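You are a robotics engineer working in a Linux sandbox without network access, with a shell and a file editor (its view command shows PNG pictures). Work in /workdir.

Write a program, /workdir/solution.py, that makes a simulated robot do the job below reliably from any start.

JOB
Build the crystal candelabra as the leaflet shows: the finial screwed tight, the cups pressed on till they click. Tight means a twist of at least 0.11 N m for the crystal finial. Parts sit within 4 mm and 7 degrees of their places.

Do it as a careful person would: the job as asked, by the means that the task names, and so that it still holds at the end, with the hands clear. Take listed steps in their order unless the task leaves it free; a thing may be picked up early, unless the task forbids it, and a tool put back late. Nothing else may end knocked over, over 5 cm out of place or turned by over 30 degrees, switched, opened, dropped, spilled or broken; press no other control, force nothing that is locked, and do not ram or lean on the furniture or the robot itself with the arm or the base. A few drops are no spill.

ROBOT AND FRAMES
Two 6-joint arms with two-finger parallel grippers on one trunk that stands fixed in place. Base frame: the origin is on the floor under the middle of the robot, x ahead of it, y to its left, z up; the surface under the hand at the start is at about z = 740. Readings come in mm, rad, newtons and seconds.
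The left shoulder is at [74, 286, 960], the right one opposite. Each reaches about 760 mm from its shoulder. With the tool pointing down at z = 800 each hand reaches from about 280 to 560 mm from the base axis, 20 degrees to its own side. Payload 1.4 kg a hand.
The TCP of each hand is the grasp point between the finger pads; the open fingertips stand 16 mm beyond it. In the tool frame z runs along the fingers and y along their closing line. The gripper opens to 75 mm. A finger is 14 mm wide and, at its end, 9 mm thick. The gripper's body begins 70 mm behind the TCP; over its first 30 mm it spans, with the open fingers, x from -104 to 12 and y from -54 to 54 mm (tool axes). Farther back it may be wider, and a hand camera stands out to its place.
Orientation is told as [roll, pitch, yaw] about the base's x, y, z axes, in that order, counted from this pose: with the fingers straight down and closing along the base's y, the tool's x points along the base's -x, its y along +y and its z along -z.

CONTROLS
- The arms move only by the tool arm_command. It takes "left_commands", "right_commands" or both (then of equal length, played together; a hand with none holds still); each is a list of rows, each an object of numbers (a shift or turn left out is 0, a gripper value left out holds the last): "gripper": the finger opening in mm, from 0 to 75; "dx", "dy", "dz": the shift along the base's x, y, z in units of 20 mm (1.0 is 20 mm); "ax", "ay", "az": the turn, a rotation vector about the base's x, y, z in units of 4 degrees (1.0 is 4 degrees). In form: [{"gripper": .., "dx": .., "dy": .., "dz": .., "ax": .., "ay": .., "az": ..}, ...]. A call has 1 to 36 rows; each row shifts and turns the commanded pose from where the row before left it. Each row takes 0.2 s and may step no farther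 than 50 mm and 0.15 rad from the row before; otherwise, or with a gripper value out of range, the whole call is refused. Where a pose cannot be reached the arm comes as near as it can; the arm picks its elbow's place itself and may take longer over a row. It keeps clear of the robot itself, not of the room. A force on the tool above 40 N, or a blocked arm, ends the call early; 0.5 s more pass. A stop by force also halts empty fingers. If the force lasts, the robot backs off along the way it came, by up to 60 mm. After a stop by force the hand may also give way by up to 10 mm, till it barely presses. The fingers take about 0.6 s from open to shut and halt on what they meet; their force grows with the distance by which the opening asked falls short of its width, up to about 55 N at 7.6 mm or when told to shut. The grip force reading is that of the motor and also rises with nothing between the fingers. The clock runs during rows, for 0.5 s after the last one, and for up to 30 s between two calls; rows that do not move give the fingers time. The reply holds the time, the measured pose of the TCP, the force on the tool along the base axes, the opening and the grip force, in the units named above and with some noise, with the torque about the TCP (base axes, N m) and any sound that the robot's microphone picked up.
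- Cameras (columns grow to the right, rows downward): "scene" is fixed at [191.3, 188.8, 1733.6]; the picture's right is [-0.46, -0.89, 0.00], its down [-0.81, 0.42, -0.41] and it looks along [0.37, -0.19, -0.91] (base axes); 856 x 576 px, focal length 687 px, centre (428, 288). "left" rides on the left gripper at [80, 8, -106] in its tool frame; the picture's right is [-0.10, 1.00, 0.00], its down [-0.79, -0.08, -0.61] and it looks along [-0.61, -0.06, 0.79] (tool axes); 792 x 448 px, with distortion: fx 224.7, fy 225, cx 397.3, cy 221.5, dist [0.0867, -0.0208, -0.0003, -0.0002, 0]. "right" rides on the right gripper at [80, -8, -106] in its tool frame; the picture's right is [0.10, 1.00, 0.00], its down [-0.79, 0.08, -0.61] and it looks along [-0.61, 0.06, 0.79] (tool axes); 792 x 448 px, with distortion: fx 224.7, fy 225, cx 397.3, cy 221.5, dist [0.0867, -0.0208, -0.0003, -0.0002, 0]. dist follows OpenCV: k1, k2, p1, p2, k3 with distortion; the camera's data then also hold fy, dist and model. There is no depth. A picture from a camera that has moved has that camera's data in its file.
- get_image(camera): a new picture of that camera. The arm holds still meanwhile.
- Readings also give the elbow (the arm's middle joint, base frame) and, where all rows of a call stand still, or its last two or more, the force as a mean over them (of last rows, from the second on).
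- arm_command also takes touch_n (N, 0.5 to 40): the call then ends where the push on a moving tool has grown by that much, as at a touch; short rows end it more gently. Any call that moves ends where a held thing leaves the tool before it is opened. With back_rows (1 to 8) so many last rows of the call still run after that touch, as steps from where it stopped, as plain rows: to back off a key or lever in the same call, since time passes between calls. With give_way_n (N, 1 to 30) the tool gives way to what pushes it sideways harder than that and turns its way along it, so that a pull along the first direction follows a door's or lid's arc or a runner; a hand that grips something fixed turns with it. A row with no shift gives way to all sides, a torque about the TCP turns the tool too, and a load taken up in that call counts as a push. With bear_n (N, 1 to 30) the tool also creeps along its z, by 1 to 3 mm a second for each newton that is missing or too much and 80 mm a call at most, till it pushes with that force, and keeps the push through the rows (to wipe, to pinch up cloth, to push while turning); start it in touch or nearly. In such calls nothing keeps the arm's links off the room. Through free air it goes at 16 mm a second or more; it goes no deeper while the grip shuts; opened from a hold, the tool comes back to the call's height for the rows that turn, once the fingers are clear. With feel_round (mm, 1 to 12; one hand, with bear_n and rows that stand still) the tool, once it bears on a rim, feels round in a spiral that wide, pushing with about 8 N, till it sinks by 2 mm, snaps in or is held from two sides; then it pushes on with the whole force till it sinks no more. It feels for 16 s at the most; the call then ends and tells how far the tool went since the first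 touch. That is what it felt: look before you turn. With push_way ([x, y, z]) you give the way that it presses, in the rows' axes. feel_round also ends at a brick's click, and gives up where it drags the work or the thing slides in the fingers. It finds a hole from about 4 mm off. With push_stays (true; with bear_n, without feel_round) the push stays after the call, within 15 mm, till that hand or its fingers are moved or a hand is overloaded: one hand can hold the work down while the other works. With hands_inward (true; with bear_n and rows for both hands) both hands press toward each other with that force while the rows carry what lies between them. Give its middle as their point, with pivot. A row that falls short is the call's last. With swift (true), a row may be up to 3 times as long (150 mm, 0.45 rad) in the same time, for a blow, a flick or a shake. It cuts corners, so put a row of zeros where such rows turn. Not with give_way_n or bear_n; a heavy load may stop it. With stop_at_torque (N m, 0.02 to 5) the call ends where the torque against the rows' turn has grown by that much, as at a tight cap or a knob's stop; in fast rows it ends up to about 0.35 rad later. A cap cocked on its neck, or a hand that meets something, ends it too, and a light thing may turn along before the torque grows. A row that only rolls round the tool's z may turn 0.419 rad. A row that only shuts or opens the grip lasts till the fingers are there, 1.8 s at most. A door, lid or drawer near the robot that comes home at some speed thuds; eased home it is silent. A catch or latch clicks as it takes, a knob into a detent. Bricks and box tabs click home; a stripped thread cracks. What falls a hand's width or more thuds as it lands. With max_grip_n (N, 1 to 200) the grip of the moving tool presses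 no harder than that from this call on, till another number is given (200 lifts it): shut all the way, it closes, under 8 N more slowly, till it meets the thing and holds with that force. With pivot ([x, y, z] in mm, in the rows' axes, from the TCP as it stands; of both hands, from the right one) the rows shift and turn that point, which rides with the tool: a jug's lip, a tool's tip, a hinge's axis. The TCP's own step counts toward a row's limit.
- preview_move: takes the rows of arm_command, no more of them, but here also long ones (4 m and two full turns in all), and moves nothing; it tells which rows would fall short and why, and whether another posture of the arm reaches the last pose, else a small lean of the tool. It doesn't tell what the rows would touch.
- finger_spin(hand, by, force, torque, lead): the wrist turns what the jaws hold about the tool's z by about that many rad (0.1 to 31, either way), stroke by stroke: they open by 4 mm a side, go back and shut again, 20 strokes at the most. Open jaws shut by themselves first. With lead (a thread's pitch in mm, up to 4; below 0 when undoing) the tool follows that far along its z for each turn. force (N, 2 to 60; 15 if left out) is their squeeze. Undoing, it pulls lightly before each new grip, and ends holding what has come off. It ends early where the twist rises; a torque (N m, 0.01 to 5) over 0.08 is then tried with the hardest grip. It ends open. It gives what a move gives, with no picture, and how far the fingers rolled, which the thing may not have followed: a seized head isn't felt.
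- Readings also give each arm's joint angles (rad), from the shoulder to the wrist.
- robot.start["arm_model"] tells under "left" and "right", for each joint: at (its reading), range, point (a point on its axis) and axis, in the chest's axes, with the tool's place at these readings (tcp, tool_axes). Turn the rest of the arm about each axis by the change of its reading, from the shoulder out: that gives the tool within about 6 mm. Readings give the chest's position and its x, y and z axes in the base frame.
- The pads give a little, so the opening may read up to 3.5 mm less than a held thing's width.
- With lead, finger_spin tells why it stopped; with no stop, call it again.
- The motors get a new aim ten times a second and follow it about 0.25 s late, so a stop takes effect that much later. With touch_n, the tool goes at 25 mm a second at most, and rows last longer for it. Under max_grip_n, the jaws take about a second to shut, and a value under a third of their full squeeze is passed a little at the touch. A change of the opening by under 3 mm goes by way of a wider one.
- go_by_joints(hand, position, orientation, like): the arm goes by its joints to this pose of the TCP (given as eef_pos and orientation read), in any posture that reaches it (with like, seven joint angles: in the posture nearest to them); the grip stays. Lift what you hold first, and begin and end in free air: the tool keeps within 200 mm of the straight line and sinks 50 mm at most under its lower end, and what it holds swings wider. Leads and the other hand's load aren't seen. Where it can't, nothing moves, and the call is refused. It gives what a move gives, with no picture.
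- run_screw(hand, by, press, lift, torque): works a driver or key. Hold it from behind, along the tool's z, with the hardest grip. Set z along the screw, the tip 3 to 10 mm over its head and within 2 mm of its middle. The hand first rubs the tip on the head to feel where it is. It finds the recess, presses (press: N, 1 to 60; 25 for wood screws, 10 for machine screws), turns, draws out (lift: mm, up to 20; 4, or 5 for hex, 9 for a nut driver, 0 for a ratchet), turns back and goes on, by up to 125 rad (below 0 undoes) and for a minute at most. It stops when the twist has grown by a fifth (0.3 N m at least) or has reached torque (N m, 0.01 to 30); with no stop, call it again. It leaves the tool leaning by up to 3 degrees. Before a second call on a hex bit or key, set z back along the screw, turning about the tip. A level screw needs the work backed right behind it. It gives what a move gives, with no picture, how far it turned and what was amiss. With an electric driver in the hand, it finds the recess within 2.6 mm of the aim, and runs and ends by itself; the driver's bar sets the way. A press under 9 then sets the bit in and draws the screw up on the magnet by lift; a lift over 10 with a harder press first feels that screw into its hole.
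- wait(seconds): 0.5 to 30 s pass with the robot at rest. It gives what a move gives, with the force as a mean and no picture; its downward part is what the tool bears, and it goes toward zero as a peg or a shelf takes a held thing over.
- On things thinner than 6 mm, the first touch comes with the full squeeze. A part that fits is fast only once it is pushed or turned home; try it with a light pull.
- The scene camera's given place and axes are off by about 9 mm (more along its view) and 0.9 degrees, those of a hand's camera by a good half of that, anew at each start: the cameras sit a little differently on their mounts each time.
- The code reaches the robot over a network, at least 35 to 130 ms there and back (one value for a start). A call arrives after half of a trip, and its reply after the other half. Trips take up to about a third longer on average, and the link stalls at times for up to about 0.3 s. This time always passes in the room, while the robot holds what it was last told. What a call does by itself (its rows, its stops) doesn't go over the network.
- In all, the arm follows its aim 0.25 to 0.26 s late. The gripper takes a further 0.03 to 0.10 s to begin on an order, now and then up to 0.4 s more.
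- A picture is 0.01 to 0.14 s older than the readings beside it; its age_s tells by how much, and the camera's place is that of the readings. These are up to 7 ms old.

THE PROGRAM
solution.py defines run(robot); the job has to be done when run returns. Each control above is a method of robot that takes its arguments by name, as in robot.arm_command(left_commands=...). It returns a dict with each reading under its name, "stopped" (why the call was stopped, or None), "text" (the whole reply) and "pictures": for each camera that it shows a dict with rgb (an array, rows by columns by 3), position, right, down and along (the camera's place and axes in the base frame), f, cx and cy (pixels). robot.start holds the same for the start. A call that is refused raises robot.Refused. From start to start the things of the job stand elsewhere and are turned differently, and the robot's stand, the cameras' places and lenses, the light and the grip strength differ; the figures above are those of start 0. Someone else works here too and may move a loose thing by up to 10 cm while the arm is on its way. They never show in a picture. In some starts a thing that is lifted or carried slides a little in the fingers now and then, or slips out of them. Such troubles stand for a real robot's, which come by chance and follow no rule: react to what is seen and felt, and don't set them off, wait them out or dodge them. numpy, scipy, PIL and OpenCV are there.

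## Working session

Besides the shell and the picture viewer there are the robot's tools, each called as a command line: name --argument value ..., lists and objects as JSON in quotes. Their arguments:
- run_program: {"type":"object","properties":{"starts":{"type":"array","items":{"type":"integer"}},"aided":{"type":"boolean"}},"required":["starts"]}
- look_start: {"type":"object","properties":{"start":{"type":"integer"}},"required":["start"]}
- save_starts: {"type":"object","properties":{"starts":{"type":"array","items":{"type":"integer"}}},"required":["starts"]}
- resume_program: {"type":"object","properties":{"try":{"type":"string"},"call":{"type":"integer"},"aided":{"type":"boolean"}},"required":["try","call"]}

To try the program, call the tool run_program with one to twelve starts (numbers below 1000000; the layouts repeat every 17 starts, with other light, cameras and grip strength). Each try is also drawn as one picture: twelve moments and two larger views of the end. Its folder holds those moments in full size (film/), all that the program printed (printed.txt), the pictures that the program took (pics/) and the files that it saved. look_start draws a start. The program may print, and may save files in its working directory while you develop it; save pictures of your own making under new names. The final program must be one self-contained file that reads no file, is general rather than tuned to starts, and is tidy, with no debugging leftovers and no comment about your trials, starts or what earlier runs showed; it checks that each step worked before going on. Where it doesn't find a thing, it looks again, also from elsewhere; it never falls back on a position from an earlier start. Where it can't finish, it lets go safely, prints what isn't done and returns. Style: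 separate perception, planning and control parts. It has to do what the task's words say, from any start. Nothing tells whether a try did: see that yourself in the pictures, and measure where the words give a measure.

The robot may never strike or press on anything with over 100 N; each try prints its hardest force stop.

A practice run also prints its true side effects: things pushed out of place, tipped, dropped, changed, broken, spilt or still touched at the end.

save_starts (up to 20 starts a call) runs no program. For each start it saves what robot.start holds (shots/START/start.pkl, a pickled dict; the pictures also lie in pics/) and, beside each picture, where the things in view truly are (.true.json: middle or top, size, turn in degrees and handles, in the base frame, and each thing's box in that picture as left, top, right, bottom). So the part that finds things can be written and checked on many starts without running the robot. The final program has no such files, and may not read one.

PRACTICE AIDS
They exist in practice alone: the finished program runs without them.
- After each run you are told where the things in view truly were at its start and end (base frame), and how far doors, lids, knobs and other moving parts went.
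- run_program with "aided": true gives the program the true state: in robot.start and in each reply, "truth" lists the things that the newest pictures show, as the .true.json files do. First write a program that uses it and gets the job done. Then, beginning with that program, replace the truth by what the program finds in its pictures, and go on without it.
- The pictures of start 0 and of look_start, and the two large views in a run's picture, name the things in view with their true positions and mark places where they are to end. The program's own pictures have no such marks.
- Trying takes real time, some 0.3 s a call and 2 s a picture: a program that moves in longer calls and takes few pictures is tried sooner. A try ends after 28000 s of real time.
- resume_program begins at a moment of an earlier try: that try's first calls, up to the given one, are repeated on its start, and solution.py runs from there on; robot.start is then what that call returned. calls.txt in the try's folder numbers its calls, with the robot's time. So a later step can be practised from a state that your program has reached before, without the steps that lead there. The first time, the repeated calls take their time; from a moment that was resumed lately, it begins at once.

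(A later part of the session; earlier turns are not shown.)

```bash
cd /workdir; sed -n 916,940p runs/042_start600/dev.log | cut -c1-260; for s in 600 601 602 603; do echo == $s; grep -B5 "foot is not\|crown is not seen" runs/042_start$s/dev.log | grep "LOOK\|LOW\|  foot\|pick" | cut -c1-220; done
```

```text
     crown 0.73/238 0.73/241 moved[ 0.2 -0.1 -0.1 -0.   0.  -0.1] +-[0.2 0.2 0.2 0.1 0.1 0.1] at[496.3   2.8 868.7] lean0.4 err[ 0.  -0.7  0.6] true[497.0, 2.0, 894.0] tilt0 yaw-100.0
     candle cup 0.63/53 0.73/106 moved[-0.4 -0.7  0.4  0.   0.1 -0. ] +-[0.3 0.3 0.3 0.4 0.4 0. ] at[484.  -82.  895.8] lean0.5 err[-95.3 -71.5   0.9] true[580.0, -12.0, 915.0] tilt0 yaw136.0
## cup r t29 c579 1014s in9
580 t1045.7 r n9 d[-139.7 -233.1   36.7   -1.4    2.   -21.2] at[ 329.1 -324.6 1015. ] lag[ 0.7 -2.7  2.7 -1.2  0.   0.5] F[-1.0, 1.3, -0.8] T[-0.02, -0.01, -0.01] w41.1 g0.1   
581 t1047.1 l n1 d[0. 0. 0. 0. 0. 0.] at[357.9  29.2 990.7] lag[ 0.3  1.6  0.7 -0.  -0.1  0.3] F[0.7, 0.2, 0.2] T[-0.02, 0.02, 0.02] w49.9 g0.0   
582 t1049.0 l n6 d[137.3 -25.   12.1  -0.1   0.1  -4.3] at[ 493.1    3.  1003.4] lag[-1.8  0.5  1.3 -0.2 -0.7  0.3] F[-2.9, 1.6, -2.1] T[-0.04, -0.02, 0.04] w49.9 g0.0   
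## pick foot [496.1   3.4 743.9] lean 0 left [-46.2  34.9]
  LOOK 126 cpu0.6 l q0.71/1022 d[-0.5  1.2  1.  -0.1 -0.1  0.2]
     foot 0.84/15 moved[-0.9  1.7  0.   0.   0.   0. ] +-[0.3 0.4 0.  0.  0.  0. ] at[495.2   5.  743.9] lean0.2 [([497.0, 2.0, 838.0], -101.0, 0)]
584 t1050.7 l n1 d[-1.8  0.5  1.3 -0.2 -0.7  0.3] at[ 493.1    3.4 1002.9] lag[ 0.   0.4 -0.5  0.1  0.1 -0. ] F[1.5, -0.7, 1.0] T[-0.01, -0.01, 0.01] w49.9 g0.0   
585 t1051.5 l n1 d[0. 0. 0. 0. 0. 0.] at[ 493.1    3.4 1002.8] lag[ 0.   0.4 -0.6  0.1  0.1 -0. ] F[1.7, 0.2, 0.5] T[0.0, 0.0, 0.01] w49.9 g0.1   
586 t1053.4 l n6 d[-18.3  21.8  41.7  -0.1  -0.2   0. ] at[ 474.7   24.7 1040.5] lag[-0.1 -0.1 -4.6  0.2  0.2  0.2] F[2.3, -2.2, 0.7] T[0.0, 0.02, 0.02] w49.9 g0.1   
## A step did not work: the foot is not seen where it was.
587 t1054.5 l n0 d[0. 0. 0. 0. 0. 0.] at[ 474.6   24.7 1041. ] lag[-0.2 -0.1 -4.1  0.2  0.1  0.2] F[0.1, -0.8, 0.5] T[-0.02, 0.01, -0.01] w49.9 g0.0 {'seconds': 0.5}  
587 t1054.5 r n0 d[0. 0. 0. 0. 0. 0.] at[ 328.2 -324.5 1015.2] lag[-0.2 -2.6  2.9 -1.3  0.1  0.6] F[-0.3, -0.5, 1.2] T[0.0, -0.01, -0.03] w41.1 g0.0 {'seconds': 0.5}  
588 t1056.2 l n1 d[0. 0. 0. 0. 0. 0.] at[ 473.8   24.8 1044. ] lag[-1.  -0.  -1.1  0.1 -0.1  0.2] F[4.1, -2.6, 2.4] T[0.05, 0.01, -0.02] w20.4 g0.1   
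589 t1059.1 l n11 d[-147.7  271.1  -96.8    4.4   18.1   62.6] at[329.3 295.6 948.5] lag[ 2.2 -0.4  0.2  0.1  0.  -0.1] F[0.4, 0.7, -0.1] T[0.02, -0.01, -0.04] w20.4 g0.0   
  LOOK 127 cpu0.3 l q0.66/277 d[-0.8  0.5 -2.4 -0.5 -0.3 -0.2]
     LOW rack@555,-247:0.37/56
591 t1061.5 l n6 d[ 107.8 -103.3  -31.2   -0.2    1.6   14.8] at[434.1 193.7 917.2] lag[-0.8  1.   0.   0.1 -0.2  0.1] F[-1.8, 1.1, 0.1] T[0.02, -0.01, -0.03] w20.4 g0.0   
  LOOK 128 cpu0.3 l q0.72/144 d[-0.5 -0.9  0.2  0.1  0.1  0.3]
593 t1064.9 l n11 d[-111.8  -54.5   -8.2   -0.1   -2.2  -70.7] at[323.7 141.1 908.8] lag[ 0.6  2.9 -0.2  0.2 -0.   0.8] F[1.1, -0.4, 0.1] T[0.01, 0.03, 0.04] w20.4 g0.1   
  LOOK 129 cpu0.4 l q0.78/225 d[-1.  -0.1  0.   0.2  0.  -0.1]
     LOW rack@555,-247:0.32/17
595 t1067.2 r n1 d[0. 0. 0. 0. 0. 0.] at[ 327.7 -324.8 1015.3] lag[-0.7 -2.9  3.  -1.   0.1  0.8] F[1.4, -0.1, 1.9] T[0.03, 0.05, 0.01] w20.2 g0.0   
== 600
  LOOK 126 cpu0.6 l q0.71/1022 d[-0.5  1.2  1.  -0.1 -0.1  0.2]
     foot 0.84/15 moved[-0.9  1.7  0.   0.   0.   0. ] +-[0.3 0.4 0.  0.  0.  0. ] at[495.2   5.  743.9] lean0.2 [([497.0, 2.0, 838.0], -101.0, 0)]
  LOOK 165 cpu0.7 l q0.70/1006 d[-1.1 -1.5  0.2  0.1 -0.2 -0.1]
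     foot 0.00/0 moved[0.4 0.  0.  0.  0.  0. ] +-[0.3 0.4 0.  0.  0.  0. ] at[495.8   2.2 743.9] lean0.2 [([497.0, 2.0, 838.0], -101.0, 0)]
== 601
  LOOK 142 cpu0.7 l q0.71/971 d[-0.  -2.4 -0.1 -0.  -0.1  0. ]
     foot 0.86/5 moved[ 0.5 -0.6  0.   0.   0.   0. ] +-[0.3 0.4 0.  0.  0.  0. ] at[497.  -11.6 749.2] lean0.2 [([496.0, -6.0, 838.0], -93.0, 0)]
== 602
  LOOK 101 cpu0.6 l q0.74/829 d[-0.   0.5 -0.4 -0.1 -0.1  0. ]
     foot 0.00/0 moved[0.3 0.8 0.  0.  0.  0. ] +-[0.3 0.3 0.  0.  0.  0. ] at[497.4   2.5 747.1] lean0.0 [([497.0, -3.0, 838.0], -94.0, 0)]
  LOOK 112 cpu0.5 l q0.73/524 d[-1.2 -1.6 -0.2 -0.1 -0.2 -0.3]
     foot 0.00/0 moved[-0.4  0.3  0.   0.   0.   0. ] +-[0.4 0.3 0.  0.  0.  0. ] at[498.3   2.  747.1] lean0.0 [([497.0, -3.0, 838.0], -94.0, 0)]
  LOOK 129 cpu0.5 l q0.74/590 d[ 0.   0.3 -0.2  0.1 -0.1  0.1]
     foot 0.00/0 moved[-0.4  0.4  0.   0.   0.   0. ] +-[0.4 0.4 0.  0.  0.  0. ] at[497.9   2.5 747.1] lean0.0 [([497.0, -3.0, 838.0], -94.0, 0)]
== 603
  LOOK 132 cpu0.5 l q0.74/987 d[-0.1 -0.2 -0.  -0.2 -0.  -0.1]
     foot 0.86/8 moved[ 0.3 -0.1  0.   0.   0.   0. ] +-[0.3 0.3 0.  0.  0.  0. ] at[491.1  -4.4 747.1] lean0.1 [([493.0, -7.0, 838.0], -96.0, 0)]
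  LOOK 143 cpu0.7 r q0.66/736 d[-0.1  1.2 -0.9 -0.2 -0.3  0.4]
     foot 0.00/0 moved[-0.5  1.   0.   0.   0.   0. ] +-[0.5 0.6 0.  0.  0.  0. ] at[491.1  -3.6 747.1] lean0.0 [([493.0, -7.0, 838.0], -96.0, 0)]
     LOW crown@490,-17:0.26/141 drop@531,-64:0.10/46 drop@537,24:0.18/45 cup@496,68:0.15/69 candle@485,-101:0.15/88 candle@496,69:0.09/73
     foot 0.00/0 moved[-0.   2.6 -0.   0.   0.   0. ] +-[0.7 0.8 0.  0.  0.  0. ] at[489.8 -16.1 747.1] lean0.0 [([492.0, -21.0, 838.0], -82.0, 0)]
  LOOK 177 cpu0.7 l q0.70/746 d[ 3.2  0.4 -0.2  0.1  0.1 -0.4]
     foot 0.74/2 moved[ 3.5 -0.1  0.   0.   0.   0. ] +-[0.3 0.6 0.  0.  0.  0. ] at[493.5 -17.8 747.1] lean0.1 [([492.0, -21.0, 838.0], -82.0, 0)]
```

```bash
cd /workdir; grep -n "follow rack\|^## [a-z]* [lr] t\|STAGED\|## pick" runs/042_start600/dev.log | cut -c1-130 | head -34; grep -n "     foot " runs/042_start600/dev.log | sed 's/.*\(\[(.*\)/\1/' | uniq -c | head -20; n=$(grep -n "LOOK 143 " runs/042_start603/dev.log | cut -d: -f1); sed -n "$n,$((n+14))p" runs/042_start603/dev.log | cut -c1-200; grep -B12 -A3 "does not get to its place" runs/042_start601/dev.log | cut -c1-200
```

```text
15:## pick candle cup [ 459.8 -149.6  743.9] lean 0 left [-60.3  36. ]
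36:## STAGED candle cup [512.7 -99.1] upright
39:follow rack [ 542.4 -231.3  743.9] False [ 542.4 -231.3  743.9]
43:follow rack [ 542.4 -231.3  743.9] False [ 542.4 -231.3  743.9]
47:follow rack [ 542.4 -231.3  743.9] False [ 542.4 -231.3  743.9]
51:## follow rack [ 542.4 -231.3  743.9] True [ 555.1 -247.3  743.9]
59:follow rack [ 555.1 -247.3  743.9] True [ 554.7 -247.3  743.9]
62:## pick crystal ball bead [380.5 291.5 743.9] lean 0 left [-13.7  46. ]
104:## bead l t45 c71 171s in10
107:## pick rhinestone spacer [382.8 216.5 743.9] lean 0 left [-38.2  45. ]
145:## spacer l t44 c100 216s in5
147:## pick pink barrel bead [385.  146.6 743.9] lean 0 left [-25.2  45.3]
188:## bead l t44 c131 257s in9
190:## pick crown [532.5 230.8 743.9] lean 0 left [ 3.7 35.5]
226:## crown l t35 c158 298s in4
229:## pick crystal finial [ 389.  -232.9  743.9] lean 0 right [12. 41.]
601:## finial r t39 c362 680s in6
604:## pick pink crystal drop [ 553.5 -164.7  755.9] lean 0 right [ 3.9 39.6]
649:## drop r t39 c396 735s in10
651:## pick pink crystal drop [ 553.5 -218.7  756.1] lean 0 right [10.  35.4]
691:## drop r t35 c423 777s in5
693:## pick pink crystal drop [ 554.2 -273.2  756.1] lean 1 right [ 3.5 35.2]
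736:## drop r t35 c453 823s in8
738:## pick pink crystal drop [ 555.  -328.4  756.1] lean 0 right [21.3 35.6]
776:## drop r t35 c479 864s in4
778:## pick candle cup [ 461.1 -205.7  743.9] lean 0 right [61.8 39.3]
821:## cup r t40 c510 909s in7
823:## pick candle cup [ 462.7 -260.8  743.9] lean 0 right [-53.6  39.7]
871:## cup r t40 c546 965s in11
873:## pick candle cup [ 464.6 -316.1  743.9] lean 0 right [-1.6 30.6]
918:## cup r t29 c579 1014s in9
922:## pick foot [496.1   3.4 743.9] lean 0 left [-46.2  34.9]
947:follow rack [ 554.7 -247.3  743.9] True [ 554.1 -247.6  743.9]
959:follow rack [ 554.5 -247.4  743.9] True [ 554.3 -247.4  743.9]
     21 [([495.0, -5.0, 838.0], -90.0, 0)]
     16 [([496.0, -5.0, 838.0], -90.0, 0)]
     13 [([497.0, -5.0, 838.0], -90.0, 0)]
      1 [([497.0, -1.0, 838.0], -94.0, 0)]
      9 [([496.0, -1.0, 838.0], -94.0, 0)]
      3 [([496.0, 0.0, 838.0], -95.0, 0)]
      2 [([496.0, 0.0, 838.0], -96.0, 0)]
      1 [([496.0, 1.0, 838.0], -96.0, 0)]
      1 [([496.0, 1.0, 838.0], -97.0, 0)]
      3 [([498.0, 4.0, 838.0], -97.0, 0)]
      1 [([498.0, 4.0, 838.0], -98.0, 0)]
      1 [([498.0, 3.0, 838.0], -99.0, 0)]
     53 [([497.0, 2.0, 838.0], -101.0, 0)]
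  LOOK 143 cpu0.7 r q0.66/736 d[-0.1  1.2 -0.9 -0.2 -0.3  0.4]
     foot 0.00/0 moved[-0.5  1.   0.   0.   0.   0. ] +-[0.5 0.6 0.  0.  0.  0. ] at[491.1  -3.6 747.1] lean0.0 [([493.0, -7.0, 838.0], -96.0, 0)]
693 t1195.7 r n1 d[-1.   2.9 -2.3 -0.1 -0.2  0.2] at[492.1   1.  999.1] lag[-0.9  3.2 -2.8 -0.1  0.1  0.3] F[-1.1, -2.1, -1.4] T[0.0, -0.02, 0.01] w49.2 g0.1   
694 t1196.5 r n1 d[0. 0. 0. 0. 0. 0.] at[492.4   0.5 999.1] lag[-0.6  2.7 -2.8 -0.1  0.1  0.3] F[-0.7, -1.7, 0.2] T[0.0, 0.0, 0.0] w49.2 g0.0   
695 t1198.1 r n5 d[-36.9 -11.3  24.7  -0.4   0.5   0.4] at[ 459.    -8.8 1023.1] lag[ 2.9  4.7 -3.5 -0.1 -0.1  0.1] F[1.6, 1.7, 0.6] T[-0.03, 0.05, 0.02] w49.2 g0.1   
## A step did not work: the foot is not seen where it was.
696 t1199.2 l n0 d[0. 0. 0. 0. 0. 0.] at[ 342.2  325.8 1007.8] lag[-1.1 -0.3 -1.5  0.1 -0.   0.1] F[0.3, -0.3, -0.5] T[0.02, -0.05, 0.03] w20.1 g0.1 {'seconds': 0.5}  
696 t1199.2 r n0 d[0. 0. 0. 0. 0. 0.] at[ 458.6   -8.5 1022.4] lag[ 2.5  5.  -4.2 -0.1 -0.1  0.1] F[1.8, 0.7, 0.5] T[0.02, 0.0, -0.01] w49.2 g0.0 {'seconds': 0.5}  
697 t1201.1 l n6 d[116.4 -32.4 -70.1   3.9   5.2 -14.4] at[459.2 293.8 941.3] lag[-0.5  0.1  2.1 -0.3 -0.5  0.6] F[-3.0, 0.2, -1.4] T[-0.03, -0.01, 0.03] w20.1 g0.0   
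  LOOK 144 cpu0.2 l q0.63/315 d[ 0.2  0.5  0.6 -0.2 -0.   0.3]
     LOW rack@536,-231:0.41/124
699 t1204.3 r n11 d[-120.4 -310.4  -19.6   -8.6   22.8   -3.1] at[ 335.8 -319.3 1004.1] lag[ 0.1  4.6 -2.9 -0.1  0.3  0.3] F[-0.6, 1.6, 0.3] T[-0.02, -0.01, -0.04] w49.2 g0.1   
700 t1207.0 l n10 d[-117.7 -268.6    2.7   -2.3    0.5   10.1] at[342.4  26.6 944.2] lag[ 0.4  1.5  2.2  0.  -0.3  0. ] F[1.1, -1.2, 0.7] T[0.03, 0.01, 0.03] w20.1 g0.1   
  LOOK 145 cpu0.2 l q0.74/249 d[-0.2 -0.3 -0.5  0.2  0.  -0.1]
     LOW rack@536,-231:0.44/64
461 t806.2 r n6 d[-19.8 -18.8  41.4   0.2  -0.4   1. ] at[420.7 -59.4 968.7] lag[-1.5  3.8 -4.  -0.4  0.4  0.8] F[-0.5, 0.6, -1.2] T[0.0, -0.03, -0.02] w30.4 g0.1   
  LOOK 105 cpu1.6 l q0.74/881 d[ 0.2 -0.4  0.3 -0.  -0.1 -0.1] r q0.75/775 d[ 0.6 -0.5 -0.5 -0.   0.   0. ]
     foot 0.58/56 0.60/68 moved[ 0.2  0.1  0.   0.   0.  -0. ] +-[0.2 0.2 0.  0.1 0.1 0. ] at[493.2 -11.4 749.2] lean0.2 [([493.0, -7.0, 838.0], -95.0, 0)]
     crown 0.72/212 0.78/291 moved[ 0.  -0.   0.   0.1 -0.  -0. ] +-[0.2 0.2 0.2 0.1 0.1 0.1] at[493.8 -11.7 873.5] lean0.1 err[ 0.6 -0.6  0.1] true[493.0, -7.0, 894.0] tilt0 yaw-93.0
     pink crystal drop 0.74/23 0.78/53 moved[-0.8  0.8  0.2 -0.1  0.  -0. ] +-[0.4 0.4 0.3 0.4 0.3 0. ] at[446.8 -52.2 846.7] lean0.1 err[-0.3 -1.1 -0.4] true[447.0, -47.0, 883.0] tilt0 yaw-65.0
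## drop r t35 c463 806s in15
464 t813.4 r n9 d[   9.9  -21.8 -130.6   10.1  -11.1   -7.2] at[428.5 -84.3 841.5] lag[-3.6  0.7 -0.5 -0.2 -0.1  1. ] F[-2.9, -1.8, 1.5] T[-0.05, 0.05, 0.02] w49.3 g0.1   
## pick candle cup [436.5 -95.1 749.2] lean 0 right [41.3 50.5]
  LOOK 106 cpu0.8 r q0.71/886 d[-0.2 -1.2 -0.2 -0.1  0.1  0.1]
     candle cup 0.67/113 moved[-0. -0. -0.  0.  0.  0.] +-[0.2 0.3 0.  0.  0.  0. ] at[436.4 -95.1 749.2] lean0.0 err[ 0.2 -0.1  0. ] true[436.0, -91.0, 764.0] tilt0 yaw-170.0
466 t816.6 r n7 d[ -5.3  -1.9 -53.2  -0.3   0.6   0.2] at[447.4 -77.4 827.4] lag[20.6  9.5 38.6  3.6 -7.8  0.8] F[-9.8, -9.0, 10.6] T[0.81, -0.92, 0.17] w49.6 g1.4   
467 t818.0 r n4 d[-19.   -8.8   0.7  -0.4   0.9   0. ] at[411.4 -90.  796.4] lag[ 3.7  5.7  6.9  0.6 -2.   1. ] F[0.0, 0.2, 1.0] T[0.02, -0.06, 0.02] w49.4 g0.1   
## A step did not work: the right hand does not get to its place.
468 t819.2 l n0 d[0. 0. 0. 0. 0. 0.] at[322.2  62.1 987.2] lag[-1.7  0.4 -0.4 -0.2  0.3  0.2] F[-0.5, 0.3, -0.2] T[0.04, 0.02, -0.02] w74.7 g0.0 {'seconds': 0.5}  
468 t819.2 r n0 d[0. 0. 0. 0. 0. 0.] at[411.3 -90.1 796.2] lag[ 3.6  5.6  6.7  0.6 -2.   1. ] F[0.4, 0.3, 1.4] T[0.01, -0.04, 0.0] w49.4 g0.1 {'seconds': 0.5}  
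469 t820.9 r n5 d[-25.  -19.8  34.3   0.3  -1.7   1. ] at[ 382.  -111.2  822.3] lag[-0.8  4.3 -1.5 -0.1  0.2  0.7] F[0.7, 1.0, -0.9] T[0.01, -0.05, -0.02] w49.4 g0.1   
```

```bash
cd /workdir; ls; wc -l src/*.py; cat plan.py; cat stage.py
```

```text
D.json
F.json
__pycache__
app.py
ba.py
brief.py
build.py
devhook.py
devkit.py
devrun.py
dv.py
ed.py
exp1.py
exp2.py
explib.py
fba.py
keep
keep.sh
kin.py
pics
plan.py
poses.pkl
runs
scan.py
shots
solution.py
src
stage.py
start0
t1.py
t10.py
t11.py
t12.py
t13.py
t14.py
t15.py
t16.py
t17.py
t18.py
t19.py
t2.py
t20.py
t21.py
t22.py
t23.py
t24.py
t25.py
t26.py
t27.py
t28.py
t29.py
t3.py
t30.py
t31.py
t32.py
t33.py
t4.py
t40.py
t41.py
t42.py
t43.py
t44.py
t45.py
t5.py
t50.py
t51.py
t52.py
t53.py
t6.py
t7.py
t8.py
t9.py
tidy1.py
tmp
tools.py
unused.py
   321 src/10_geometry.py
   202 src/20_kit.py
   289 src/30_fit.py
   211 src/35_find.py
   289 src/38_scene.py
    92 src/40_arm_model.py
   523 src/50_plan.py
   231 src/60_control.py
   522 src/70_job.py
  2680 total
from devhook import *
import stage
GAP=((86,104),(-80,-66))
def go(robot):
    stage.gap_run(robot,[(CUP,False,GAP),(CANDLE,True,((85,105),(-95,-55))),(CUP,False,GAP),(DROP,True,((80,105),(-90,-55)))],[(CANDLE,1)])
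# practice only: the robot itself first puts some parts close to the foot
from devhook import *
def stage(b,kind,lying,rng,used,zone=None):
    sc=b.scene; part=min(sc.spares(kind),key=lambda t:np.linalg.norm(t.position[:2]))
    b.seat=sc.seat_for(part); b.pick_up(b.plan_taking([part])); arm=b.worker
    held=yaw_and_tilt(inverse(part.local))[1]; sp=Space(sc,arm,kind.width+10,[part])
    for k in range(6000):
        if k%60==0: r=rng.uniform(78,102); a=(rng.uniform(-125,-88) if rng.uniform()<.6 else rng.uniform(-215,-125))*DEG
        if zone and k%60==0: r=rng.uniform(*zone[0]); a=rng.uniform(*zone[1])*DEG
        spot=sc.foot.position+heading(a)*r; spot[2]=sc.level
        if any(np.linalg.norm(spot-u)<75 for u in used): continue
        yaw=bearing(arm,spot)+rng.uniform(-108,108)*DEG
        tilt=max(held-90*DEG,-36*DEG) if lying else held
        if zone and lying: tilt=held-{CUP:50,CANDLE:20,DROP:10}[kind]*DEG
        hand=pose(rotation=tool_axes(yaw,tilt)); hand=shifted(hand,spot-kind.middle(hand@part.local))
        hand=raised(hand,(0,0,10,22)[k%60//15]+sc.level+1.5-min(kind.lowest(hand@part.local),place(hand,FINGERTIPS)[:,2].min()))
        pts=place(hand@part.local,kind.skin)
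        if np.hypot(*(pts-sc.foot.position)[:,:2].T).min()<63: continue
        if awkwardness(arm,hand)<2 and sp.strain([raised(hand,55),hand,drawn_back(hand,45)])<5: break
    else:
        say('no staging for',kind.name); b.set_down(arm); return
    b.approach(arm,[raised(hand,55),hand]); b.observe(part,2.5,[arm])
    arm.move([hand],8); arm.set_grip(kind.width+10); sc.lose(part); arm.move([drawn_back(hand,45)],16)
    used.append(spot); say('STAGED',kind.name,spot[:2],'lying' if lying else 'upright')
def staged_run(robot):
    rng=np.random.default_rng(int(abs(np.sum(robot.start['left_eef_pos'])*1000+np.sum(robot.start['pictures']['left']['rgb'][::9,::9]))))
    b=Builder(robot); b.get_bearings(); b.search(); used=[]
    todo=[(CUP,rng.uniform()<.4),[(DROP,True),(CANDLE,True),(FINIAL,rng.uniform()<.5),(DROP,True)][rng.integers(4)]]
    for kind,lying in todo:
        try: stage(b,kind,lying,rng,used)
        except Trouble as t: say('staging trouble',t); b.withdraw(b.seat); b.set_down(b.worker)
    b.search(); Builder.get_bearings=lambda self:None
    for arm in b.arms: arm.tried=[]
    # forget the staged parts once more when the crown is on, as after a fall
    inner=Builder.complete; state={'done':False}
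    def complete(self,seat):
        if seat.kind is FINIAL and not state['done']:
            state['done']=True
            for t in b.scene.things:
                if t.parent is None and t.kind in (CUP,DROP,CANDLE,FINIAL) and np.linalg.norm(t.position-b.scene.foot.position)<135: b.scene.lose(t); b.scene.refuted.pop()
            b.search()
        inner(self,seat)
    Builder.complete=complete
    try: b.build()
    except Impasse as i: say(f'Stopping: {i}.')
    b.stand_down()
    left=[s.kind.name for s in b.scene.unfinished()]; say('Not done: '+', '.join(left) if left else 'The candelabra is built.')

def mixed_run(robot):
    rng=np.random.default_rng(int(abs(np.sum(robot.start['left_eef_pos'])*1000+np.sum(robot.start['pictures']['left']['rgb'][::9,::9]))))
    b=Builder(robot); b.get_bearings(); b.search(); used=[]
    kind,lying=[(CUP,False),(CUP,True),(CUP,True),(DROP,True),(CANDLE,True),(FINIAL,True)][rng.integers(6)]
    try: stage(b,kind,lying,rng,used)
    except Trouble as t: say('staging trouble',t); b.withdraw(b.seat); b.set_down(b.worker)
    b.search(); Builder.get_bearings=lambda self:None
    for arm in b.arms: arm.tried=[]
    kinds=[BALL,SPACER,BARREL,FINIAL,FINIAL,DROP,DROP,CUP,CUP,CANDLE,CANDLE]
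    falls={kinds[i]:[None]*int(rng.integers(kinds[i].count))+[float(rng.uniform(.15,.9))] for i in rng.choice(len(kinds),2,replace=False)}
    say('falls',{k.name:v for k,v in falls.items()}); arm_falls(falls)
    inner=Builder.complete; state={'turn':rng.uniform(7,40)*rng.choice([-1,1])*DEG*(rng.uniform()<.5)}
    def complete(self,seat):
        if seat.kind is CROWN and state['turn']:
            was=seat.local; seat.local=was@upright(0,0,0,state['turn'])
            try: inner(self,seat)
            finally: seat.local=was
            say('CROWN SET ASKEW by',round(state['turn']/DEG)); state['turn']=0; return
        inner(self,seat)
    Builder.complete=complete
    try: b.build()
    except Impasse as i: say(f'Stopping: {i}.')
    b.stand_down()
    left=[s.kind.name for s in b.scene.unfinished()]; say('Not done: '+', '.join(left) if left else 'The candelabra is built.')


def slot():
    for k in range(99):
        try: os.close(os.open(f'/workdir/tmp/slots/{k}',os.O_CREAT|os.O_EXCL)); return k
        except FileExistsError: pass
def gap_run(robot,variants,forced=()):
    k=slot(); kind,lying,zone=variants[k%len(variants)]
    rng=np.random.default_rng(int(abs(np.sum(robot.start['left_eef_pos'])*1000+np.sum(robot.start['pictures']['left']['rgb'][::9,::9]))))
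    b=Builder(robot); b.get_bearings(); b.search(); say('variant',k,kind.name,lying,zone)
    try: stage(b,kind,lying,rng,[],zone)
    except Trouble as t: say('staging trouble',t); b.withdraw(b.seat); b.set_down(b.worker)
    b.search(); Builder.get_bearings=lambda self:None
    for arm in b.arms: arm.tried=[]
    inner=Builder.fetch; forced=[f for f in forced if f[0] is not kind]
    def fetch(self,seat):
        key=(seat.kind,sum(s.kind is seat.kind for s in self.scene.unfinished()))
        if key in forced:
            forced.remove(key); say('FORCED CARRY',seat.kind.name); self.carry(self.scene.foot.position+self.scene.mat.world[:3,1]*rng.uniform(110,230))
        return inner(self,seat)
    Builder.fetch=fetch
    try: b.build()
    except Impasse as i: say(f'Stopping: {i}.')
    b.stand_down()
    left=[s.kind.name for s in b.scene.unfinished()]; say('Not done: '+', '.join(left) if left else 'The candelabra is built.')
```

```bash
cd /workdir; cat src/70_job.py
```

```text
class Wrench:
    """A hand that turns the finial clockwise on its seat, in strokes from one yaw to another.

    Height is how far the finial is reckoned to be above its place.
    """

    OPENING, SNUG_TORQUE, PART_STROKE = FINIAL.width + 14, 0.13, 20 * DEG

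    def __init__(self, arm, seat, tilt, height, low, high):
        self.arm, self.seat, self.tilt, self.low, self.high = arm, seat, tilt, low, high
        self.height = float(np.clip(height - 1, 1, THREAD_LENGTH))

    @property
    def yaw(self):
        yaw = yaw_and_tilt(inverse(self.seat.frame()) @ self.arm.gripper.world)[0]
        middle = (self.low + self.high) / 2
        return middle + wrapped(yaw - middle)

    def pose(self, yaw):
        return self.seat.frame(self.height) @ grip_on(FINIAL, yaw, self.tilt)

    def _sweep(self, end, **options):
        yaws = np.linspace(self.yaw, end, int(abs(end - self.yaw) / 0.135) + 2)[1:]
        self.arm.move([self.pose(yaw) for yaw in yaws], 43, **options)

    def regrip(self, squeeze):
        self.arm.set_grip(self.OPENING)
        self._sweep(self.high)
        self.arm.set_grip(0, max_grip_n=squeeze)
        if abs(self.arm.width - FINIAL.width) > 5:
            raise Trouble(f'the fingers closed to {self.arm.width} mm on the finial')

    def _make_room(self, angle, squeeze):
        if self.yaw - angle < self.low:
            self.regrip(squeeze)

    def run_down(self):
        """Makes whole strokes until the finial is near its place. The first two press a little."""
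        pushes = itertools.chain([2.0, 2.0], itertools.repeat(0.0))
        while self.height > 1.0:
            self._make_room(self.PART_STROKE, 25)
            self.height -= THREAD_PITCH * (self.yaw - self.low) / (2 * np.pi)
            self._sweep(self.low, push=next(pushes))

    def feel_on(self):
        """Makes part of a stroke. Returns whether the finial began to resist."""
        self._make_room(self.PART_STROKE / 2, 25)
        try:
            self._sweep(max(self.low, self.yaw - self.PART_STROKE), stop_at_torque=self.SNUG_TORQUE)
        except Resistance:
            return True
        return False

    def force_on(self, angle, squeeze):
        """Turns on by the angle, about the axis as the hand feels it."""
        self._make_room(angle, squeeze)
        aim = self.arm.aim
        axis = self.seat.point() + aim[:3, 3] - self.arm.gripper.position
        self.arm.play(between(aim, turned(aim, -UP * angle, axis), 20))


class Handler:
    """Moves the hands about the scene: to look, to take a part and to set it down again.

    Home is where the candelabra belongs, once it has been carried aside.
    """

    def __init__(self, robot):
        self.link = Link(robot)
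        self.arms = [Arm(self.link, side) for side in ('left', 'right')]
        self.scene = Scene(self.link, self.arms)
        self.worker, self.tours, self.home = self.arms[0], 0, None

    def other(self, arm):
        return next(other for other in self.arms if other is not arm)

    def space(self, arm, opening=None, leave=()):
        """The room that the hand has with the other arm where it is now."""
        other = self.other(arm)
        return Space(self.scene, arm, opening, leave, other.skin(other.gripper.world))

    def travel(self, arm, goal, grip=None, ask_way=True):
        """Moves the hand through free air, once the other one has made way if need be."""
        if grip is None and (np.abs(difference(goal, arm.gripper.world)) < freedom(9, 2, 2)).all():
            return
        if grip is not None and grip < arm.width - 2:
            arm.set_grip(grip)
        try:
            way = choose_route(self.space(arm, grip), goal)
        except Trouble:
            if not ask_way:
                raise
            self.park(self.other(arm), ask_way=False)
            way = choose_route(self.space(arm, grip), goal)
        part = self.scene.held_by(arm)
        arm.move(way, 26 if part else 40, grip, -part.kind.weight if part else 0, corners=True)
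        if np.linalg.norm(arm.gripper.position - goal[:3, 3]) > 35:
            arm.relax()
            raise Trouble(f'the {arm.side} hand is held up on its way')

    def park(self, arm, ask_way=True):
        self.travel(arm, park_pose(arm), ask_way=ask_way)

    def approach(self, arm, poses, grip=None):
        """Goes to the first of the poses, with the other hand clear of them all."""
        space = self.space(arm, grip, leave=self.scene.things)
        if not all(space.is_roomy(hand) for hand in poses):
            self.park(self.other(arm))
        self.travel(arm, poses[0], grip)

    def watch(self, worker, poses, opening, points, ask_way=False):
        """Sends the other hand to where its camera sees the points."""
        watcher = self.other(worker)
        hand = choose_watch_pose(self.scene, watcher, worker, poses, opening, points)
        self.travel(watcher, hand, FULL_OPENING if watcher.width < 70 else None, ask_way)

    def get_bearings(self):
        """Calibrates the cameras on the fingers and finds the mat, if need be from other places."""
        pictures = self.link.readings['pictures']
        for attempt in range(4):
            views = [View(pictures[arm.side], arm.gripper.camera) for arm in self.arms]
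            fits = [calibrate_mount(arm.gripper, [view]) for arm, view in zip(self.arms, views)]
            if min(fits) > 0.5 - 0.05 * attempt and self.scene.find_mat(views):
                return
            for arm in self.arms:
                arm.move([turned(park_pose(arm), (0, 6 * DEG * attempt, 0))], grip=FULL_OPENING)
            pictures = {arm.side: self.link.picture(arm.side) for arm in self.arms}
        raise Impasse('the fingers and the mat are not made out')

    def search(self):
        """Looks over the mat from one place after another, until nothing is missing."""
        for least in (0.42, 0.36, 0.33, Scene.SEEN):
            views = []
            for arm in self.arms:
                for hand in lookouts(self.scene, arm, self.tours):
                    self.travel(arm, hand, None if self.scene.held_by(arm) else 20)
                    views.append(self.scene.snapshot(arm))
            self.scene.take_stock(views, least, fallen=bool(self.scene.upset) or self.tours > 3)
            self.tours += 1
            if not self.scene.missing:
                return

    def confirm(self, outlines, things, least=0):
        """Raises trouble where one of the things does not get at least that verdict."""
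        for thing in things:
            if thing in self.scene.things and verdict(outlines, thing) < least:
                self.scene.lose(thing)
                raise Trouble(f'the {thing.name} is not seen where it was')

    def observe(self, part, slip, arms=None):
        """Looks how the part lies in the hand or on its seat, and how the candelabra stands.

        Slip is how far the part may be from where it is thought to be. Returns the verdict on it.
        """
        loose = self.scene.sway()
        loose[part] = freedom(slip, 0.3 * slip, slip if part.kind.yaw_period else 0)
        guesses = {part: slips_of(part)} if is_held(part) else None
        outlines = self.scene.look(arms or self.arms, loose, guesses=guesses)
        self.confirm(outlines, [thing for thing in loose if thing is not part and arms is None])
        return verdict(outlines, part)

    def locate(self, taking):
        """Takes a close look at a part that is about to be taken.

        A camera that is low over the mat can't tell how far away it is, so the other one helps.
        """
        arm, part, arms = taking.arm, taking.part, [taking.arm]
        kind, lying = part.kind, abs(part.world[2, 2]) < 0.97
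        sight = unit(kind.middle(part.world) - arm.gripper.camera.position)
        if part.parent is None and sight[2] > -0.37:
            self.watch(arm, taking.poses, taking.opening, place(part.world, kind.skin[::8]))
            arms = self.arms
        slack = freedom(4, 0, 6 if lying else 3 if kind.yaw_period else 0,
                        lift=3 if part.parent in (self.scene.foot, self.scene.crown) else 0)
        guesses = None
        if part.parent is None and len(kind.rests) > 1 and part in self.scene.upset:
            guesses = {part: topplings_of(part)}
        outlines = self.scene.look(arms, {part: slack}, (16, 8, 3), guesses)
        self.confirm(outlines, [self.scene.crown] if self.scene.foot in part.lineage() else [])
        self.confirm(outlines, [part], least=1)

    def plan_taking(self, parts):
        """A way to take one of the parts, if need be with the candelabra carried aside.

        Where there is none, their places are doubted.
        """
        taking = choose_taking(self.scene, parts)
        hemmed_in = taking is None or taking.rough and self.home is None
        if hemmed_in and self.carry(siding(self.scene, parts)):
            taking = choose_taking(self.scene, parts)
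        if taking is None:
            for part in parts:
                self.scene.lose(part)
            raise Trouble(f'no hand can take the {parts[0].name}')
        return taking

    def close_on(self, arm, part, rough=False):
        """Shuts the fingers, which stand round the part. In a rough hold any width will do."""
        arm.set_grip(0, max_grip_n=part.kind.squeeze)
        if arm.width < 3 or not (rough or abs(arm.width - part.kind.width) < 5):
            self.scene.lose(part)
            raise Trouble(f'the fingers closed to {arm.width} mm on the {part.name}')
        held = inverse(arm.gripper.world) @ part.world
        part.rest_on(arm.gripper, held if rough else centred(held, part.kind))

    def grasp(self, taking):
        """Brings a hand to a part and closes it."""
        arm, part = taking.arm, taking.part
        self.worker = arm
        arm.tried.append(taking.poses[-1])
        self.approach(arm, taking.poses, taking.opening)
        self.locate(taking)
        if part.kind in BEADS and taking.frame[:3, 2] @ part.world[:3, 2] < 0:
            part.world = part.kind.flipped(part.world)
        if np.linalg.norm(difference(part.world, taking.frame) * np.repeat([1, 40], 3)) > 12:
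            raise Trouble(f'the {part.name} has been moved')
        grip = part.world @ taking.grip
        arm.move([shifted(grip, 35 * taking.way_out), raised(grip, 6)], 14)
        arm.steer(arm.gripper, grip[:3, 3], 1.8, 1.8)
        self.close_on(arm, part, taking.rough)

    def pick_up(self, taking):
        """Lifts a part. One that could only be nipped is set down again in the open."""
        arm, part = taking.arm, taking.part
        lift = (25 + part.kind.sunk * (part.parent is not None)) / max(taking.way_out[2], 0.5)
        self.grasp(taking)
        arm.move([shifted(arm.gripper.world, taking.way_out * lift)], 10, push=-part.kind.weight)
        if taking.rough:
            self.set_down(arm)
        elif self.observe(part, 2.5, [arm]) < 0:
            raise Trouble(f'the {part.name} is not seen in the hand')

    def set_down(self, arm):
        """Puts what the hand holds on the mat. It is sought anew, for it may settle either way."""
        part = self.scene.held_by(arm)
        if part is None:
            return
        high, low = choose_set_down(self.scene, arm, part)
        self.approach(arm, [high, low])
        self.observe(part, 2.5, [arm])
        low = raised(low, max(0, self.scene.level + 1 - part.kind.lowest(low @ part.local)))
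        arm.move([low], 8, push=-part.kind.weight)
        arm.set_grip(part.kind.width + 12)
        self.scene.lose(part)
        arm.move([drawn_back(low, 45)], 16)

    def carry(self, spot):
        """Has a free hand carry the candelabra to the spot, if there is one. Tells if it did."""
        foot, worker = self.scene.foot, self.worker
        taking = None if spot is None else choose_carrying(self.scene, spot)
        if taking is None:
            return False
        arm, stand = taking.arm, foot.world
        self.home = foot.position if self.home is None else self.home
        self.park(self.other(arm))
        try:
            self.grasp(taking)
            arm.convey((spot - foot.position) * (1, 1, 0))
        finally:
            self.worker = worker
            foot.rest_on(None)
            foot.world = shifted(stand, (foot.position - stand[:3, 3]) * (1, 1, 0))
            arm.relax()
            arm.set_grip(taking.opening)
            self.back_off(arm)
        loose = self.scene.sway() | {foot: freedom(5, 0.25, lift=0)}
        self.confirm(self.scene.look([arm], loose, (16, 8, 3)), [foot], least=1)
        if np.linalg.norm(foot.position - spot) > 15:
            raise Trouble('the candelabra has not come to its spot')
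        return True

    def has_clicked(self, part, seat):
        near = np.linalg.norm(part.position - seat.point()) < 12
        return part.kind is CUP and near and self.link.clicked

    def withdraw(self, seat):
        """Gets the working hand clear after a step has failed, with its part if it still has it."""
        arm = self.worker
        self.link.wait(0.5)
        arm.refresh()
        part = self.scene.held_by(arm)
        if part and self.has_clicked(part, seat):
            self.scene.assign(part, seat)
            part.fixed = True
        elif part and arm.width > 0.4 * part.kind.width and arm.read('grip_force') > 5:
            rise = seat.depth + HOVER - seat.height_of(part)
            if rise > 0 and np.hypot(*unplace(seat.frame(), part.position)[:2]) < 15:
                arm.move([raised(arm.gripper.world, rise)], 8, push=-part.kind.weight)
            return
        elif part:
            self.scene.lose(part)
        if arm.width < seat.kind.width + 8:
            arm.set_grip(seat.kind.width + 12)
        space = self.space(arm)
        if space.clearance(arm.gripper.world) < 15 or space.height(arm.gripper.world) < 35:
            self.back_off(arm)

    def back_off(self, arm):
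        """Draws the hand out of the work. Where it is stopped, it takes the next best way."""
        for hand in retreats(self.space(arm)):
            try:
                arm.move([hand], 16)
                return
            except Trouble as trouble:
                print(f'While backing off: {trouble}.')


# ========================================================================== the job


class Builder(Handler):
    """Takes the leaflet's steps one by one, checks each, and tries again what did not work."""

    TRIES_A_STEP, TRIES_IN_ALL = 9, 70

    def __init__(self, robot):
        super().__init__(robot)
        self.seat = self.scene.seats[0]

    def build(self):
        """Fills the seats in their order. The mat is looked over before and once more after."""
        self.get_bearings()
        failures = 0
        for _ in range(self.TRIES_IN_ALL):
            try:
                if failures:
                    self.recover(failures)
                elif not self.tours or not self.scene.unfinished():
                    self.search()
                if not self.scene.unfinished():
                    return
                self.seat = self.scene.unfinished()[0]
                self.complete(self.seat)
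                failures = 0
            except Trouble as trouble:
                print(f'A step did not work: {trouble}.')
                failures += 1
                if failures == self.TRIES_A_STEP:
                    break
        raise Impasse('too many steps did not work')

    def recover(self, failures):
        """Clears up after a failed step. After several, the part is taken afresh."""
        self.withdraw(self.seat)
        if failures % 4 == 0:
            self.set_down(self.worker)
        if self.scene.missing or failures % 3 == 0:
            self.search()

    def complete(self, seat):
        """Brings a part to the seat, unless one sits there loosely, and makes it fast."""
        if seat.bearer not in self.scene.things:
            raise Impasse(f'the {seat.bearer.name} is not found')
        part, self.link.clicked = self.scene.occupant(seat), False
        if part:
            self.set_down(self.worker)
            self.grasp(self.plan_taking([part]))
        else:
            part = self.fetch(seat)
            self.link.clicked = False
            self.align(self.worker, part, seat)
            if self.scene.unfinished()[0].kind is not seat.kind:
                raise Trouble(f'the {self.scene.unfinished()[0].kind.name} is out of place')
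            self.enter(self.worker, part, seat)
        finish = {CUP: self.press, FINIAL: self.tighten}.get(seat.kind, self.slide)
        finish(self.worker, part, seat)
        self.let_go(self.worker, part, seat)

    def spares(self, kind):
        """The loose parts of the kind. If a search finds none, one may be mistaken for another."""
        if not self.scene.spares(kind):
            self.search()
        if not self.scene.spares(kind):
            self.scene.reconsider()
            self.search()
        if not self.scene.spares(kind):
            raise Impasse(f'no {kind.name} is found')
        return self.scene.spares(kind)

    def fetch(self, seat):
        """Carries a part over the seat. One that is held amiss is set down and taken anew."""
        for _ in range(5):
            if not self.scene.held_by(self.worker):
                self.pick_up(self.plan_taking(self.spares(seat.kind)))
            arm, part, poses = self.worker, self.scene.held_by(self.worker), None
            if part and part.kind is seat.kind:
                self.carry(self.home)
                space = seating_space(self.scene, arm, part, seat)
                poses = choose_seating(space, seat, inverse(part.local))[1]
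            if poses:
                mouth = np.array([seat.point(seat.depth + height) + 8 * heading(angle)
                                  for height in np.linspace(-10, 25, 8) for angle in range(6)])
                passed = [poses[0], *poses[-2:], arm.gripper.world]
                self.watch(arm, passed, part.kind.width + 12, mouth, ask_way=True)
                self.travel(arm, poses[0])
                return part
            self.set_down(arm)
            self.search()
        raise Trouble(f'no grip on the {seat.kind.name} suits its place')

    def align(self, arm, part, seat):
        """Brings the part that the hand holds to just over where it enters its seat."""
        if self.observe(part, 2.5) < 1:
            raise Trouble(f'the {part.name} is not seen in the hand')
        goal = carrying(arm.gripper.world, part, seat.frame(seat.depth + 13))
        arm.move([goal], 8, push=-part.kind.weight)
        arm.steer(part, seat.point(seat.depth + 7), 2, 2.5)
        if self.observe(part, 1) < 1:
            raise Trouble(f'the {part.name} is not seen in the hand')

    def enter(self, arm, part, seat):
        """Lowers the part into the mouth of its seat. On the rim, it lightly feels round."""
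        arm.steer(part, seat.point(seat.depth + 3), 0.6, 2.2)
        offsets = [np.zeros(3)] * 8 + [(1.4 + 0.08 * k) * heading(0.55 * k) for k in range(20)]
        for k, offset in enumerate(offsets):
            sideways = (seat.point(seat.depth) + offset - part.position) * (1, 1, 0)
            arm.inch(part, sideways - 3 * UP * (k < 6), boldness=0.5)
            if seat.height_of(part) < seat.depth - 3.5 or self.has_clicked(part, seat):
                return
        raise Trouble(f'the {part.name} does not enter')

    def slide(self, arm, part, seat):
        """Lowers the part that has entered its seat as far as the hand can go along."""
        low, start = release_height(seat, inverse(part.local)), seat.height_of(part)
        for height in np.linspace(start, low, int(np.ceil(max(start - low, 1) / 32)) + 1)[1:]:
            goal = carrying(arm.gripper.world, part, seat.frame(height))
            arm.move([goal], 7, push=-part.kind.weight)
            if seat.height_of(part) > height + 9:
                break

    def press(self, arm, part, seat):
        """Presses a cup on its pin until it clicks. Between tries it settles in open fingers."""
        for _ in range(2):
            rest = arm.aim
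            for push in (3, 6, 9):
                arm.play(between(arm.aim, stepped(rest, arm.spring(push)), 8))
                if self.link.clicked and push > 5:
                    break
            arm.play(between(arm.aim, rest, 14))
            if self.link.clicked:
                part.fixed = True
                return
            arm.set_grip(CUP.width + 7)
            part.rest_on(seat.bearer, raised(seat.local, 1.5))
            self.close_on(arm, part)
        raise Trouble('the cup does not click')

    def tighten(self, arm, part, seat):
        """Turns the finial down stroke by stroke, until the whole candelabra turns along.

        The felt holds the foot with about twice the twist that the finial needs. A hand that lies
        too flat to turn the finial leaves it loose on the rod, to be taken anew.
        """
        tilt, height = yaw_and_tilt(inverse(part.local))[1], seat.height_of(part)
        if tilt > 52 * DEG:
            part.rest_on(seat.bearer, raised(seat.local, THREAD_LENGTH))
            return
        self.scene.assign(part, seat)
        space = Space(self.scene, arm, Wrench.OPENING, [part])
        wrench = Wrench(arm, seat, tilt, height, *stroke_range(space, seat, tilt))
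        poses = [wrench.pose(yaw) for yaw in np.linspace(wrench.low, wrench.high, 13)]
        self.watch(arm, poses, Wrench.OPENING, place(self.scene.crown.world, CROWN.skin[::40]))
        wrench.run_down()
        for _ in range(int(2 * np.pi * (THREAD_LENGTH + 1) / THREAD_PITCH / Wrench.PART_STROKE)):
            resists = wrench.feel_on()
            if (self.crown_turn(arm) > 2.5 * DEG or resists) and self.cinch(wrench):
                part.fixed = True
                return
        raise Trouble('the finial does not get tight')

    def crown_turn(self, worker):
        """Has the other hand look how far the crown has turned clockwise since it was last seen."""
        foot, crown, before = self.scene.foot, self.scene.crown, self.scene.crown.local
        guesses = [before @ upright(0, 0, 0, -yaw * DEG) for yaw in (8, 16, 24)]
        loose = {foot: freedom(2, 0.25, lift=0), crown: freedom(0.3, 0.3, 4)}
        self.scene.look([self.other(worker)], loose, guesses={crown: guesses})
        return wrapped(yaw_of(before) - yaw_of(crown.local), CROWN.yaw_period)

    def cinch(self, wrench):
        """Turns on in small steps with a firm grip. Tells whether the crown has gone along."""
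        wrench.regrip(40)
        self.crown_turn(wrench.arm)
        twist = 0.0
        for _ in range(15):
            wrench.force_on(3.5 * DEG, 40)
            twist += self.crown_turn(wrench.arm)
            if twist > 3.5 * DEG:
                return True
        return False

    def let_go(self, arm, part, seat):
        self.scene.assign(part, seat)
        arm.set_grip(part.kind.width + 12)
        arm.move([drawn_back(arm.gripper.world, 45)], 16)
        if self.observe(part, 1.5) < 1 and not part.fixed:
            self.scene.lose(part)
            raise Trouble(f'the {part.name} is not seen in its place')

    def stand_down(self):
        """Lets go of whatever a hand still has, and takes both hands clear of the work."""
        if self.scene.mat is None:
            return
        steps = [(self.carry, self.home), (self.park, self.worker),
                 (self.park, self.other(self.worker))]
        if self.scene.unfinished():
            steps = [(self.withdraw, self.seat), (self.set_down, self.worker)] + steps
        for step, argument in steps:
            try:
                step(argument)
            except Trouble as trouble:
                print(f'While clearing away: {trouble}.')


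def run(robot):
    builder = Builder(robot)
    try:
        builder.build()
    except Impasse as impasse:
        print(f'Stopping: {impasse}.')
    builder.stand_down()
    left = [seat.kind.name for seat in builder.scene.unfinished()]
    print('Not done: ' + ', '.join(left) + '.' if left else 'The candelabra is built.')
```

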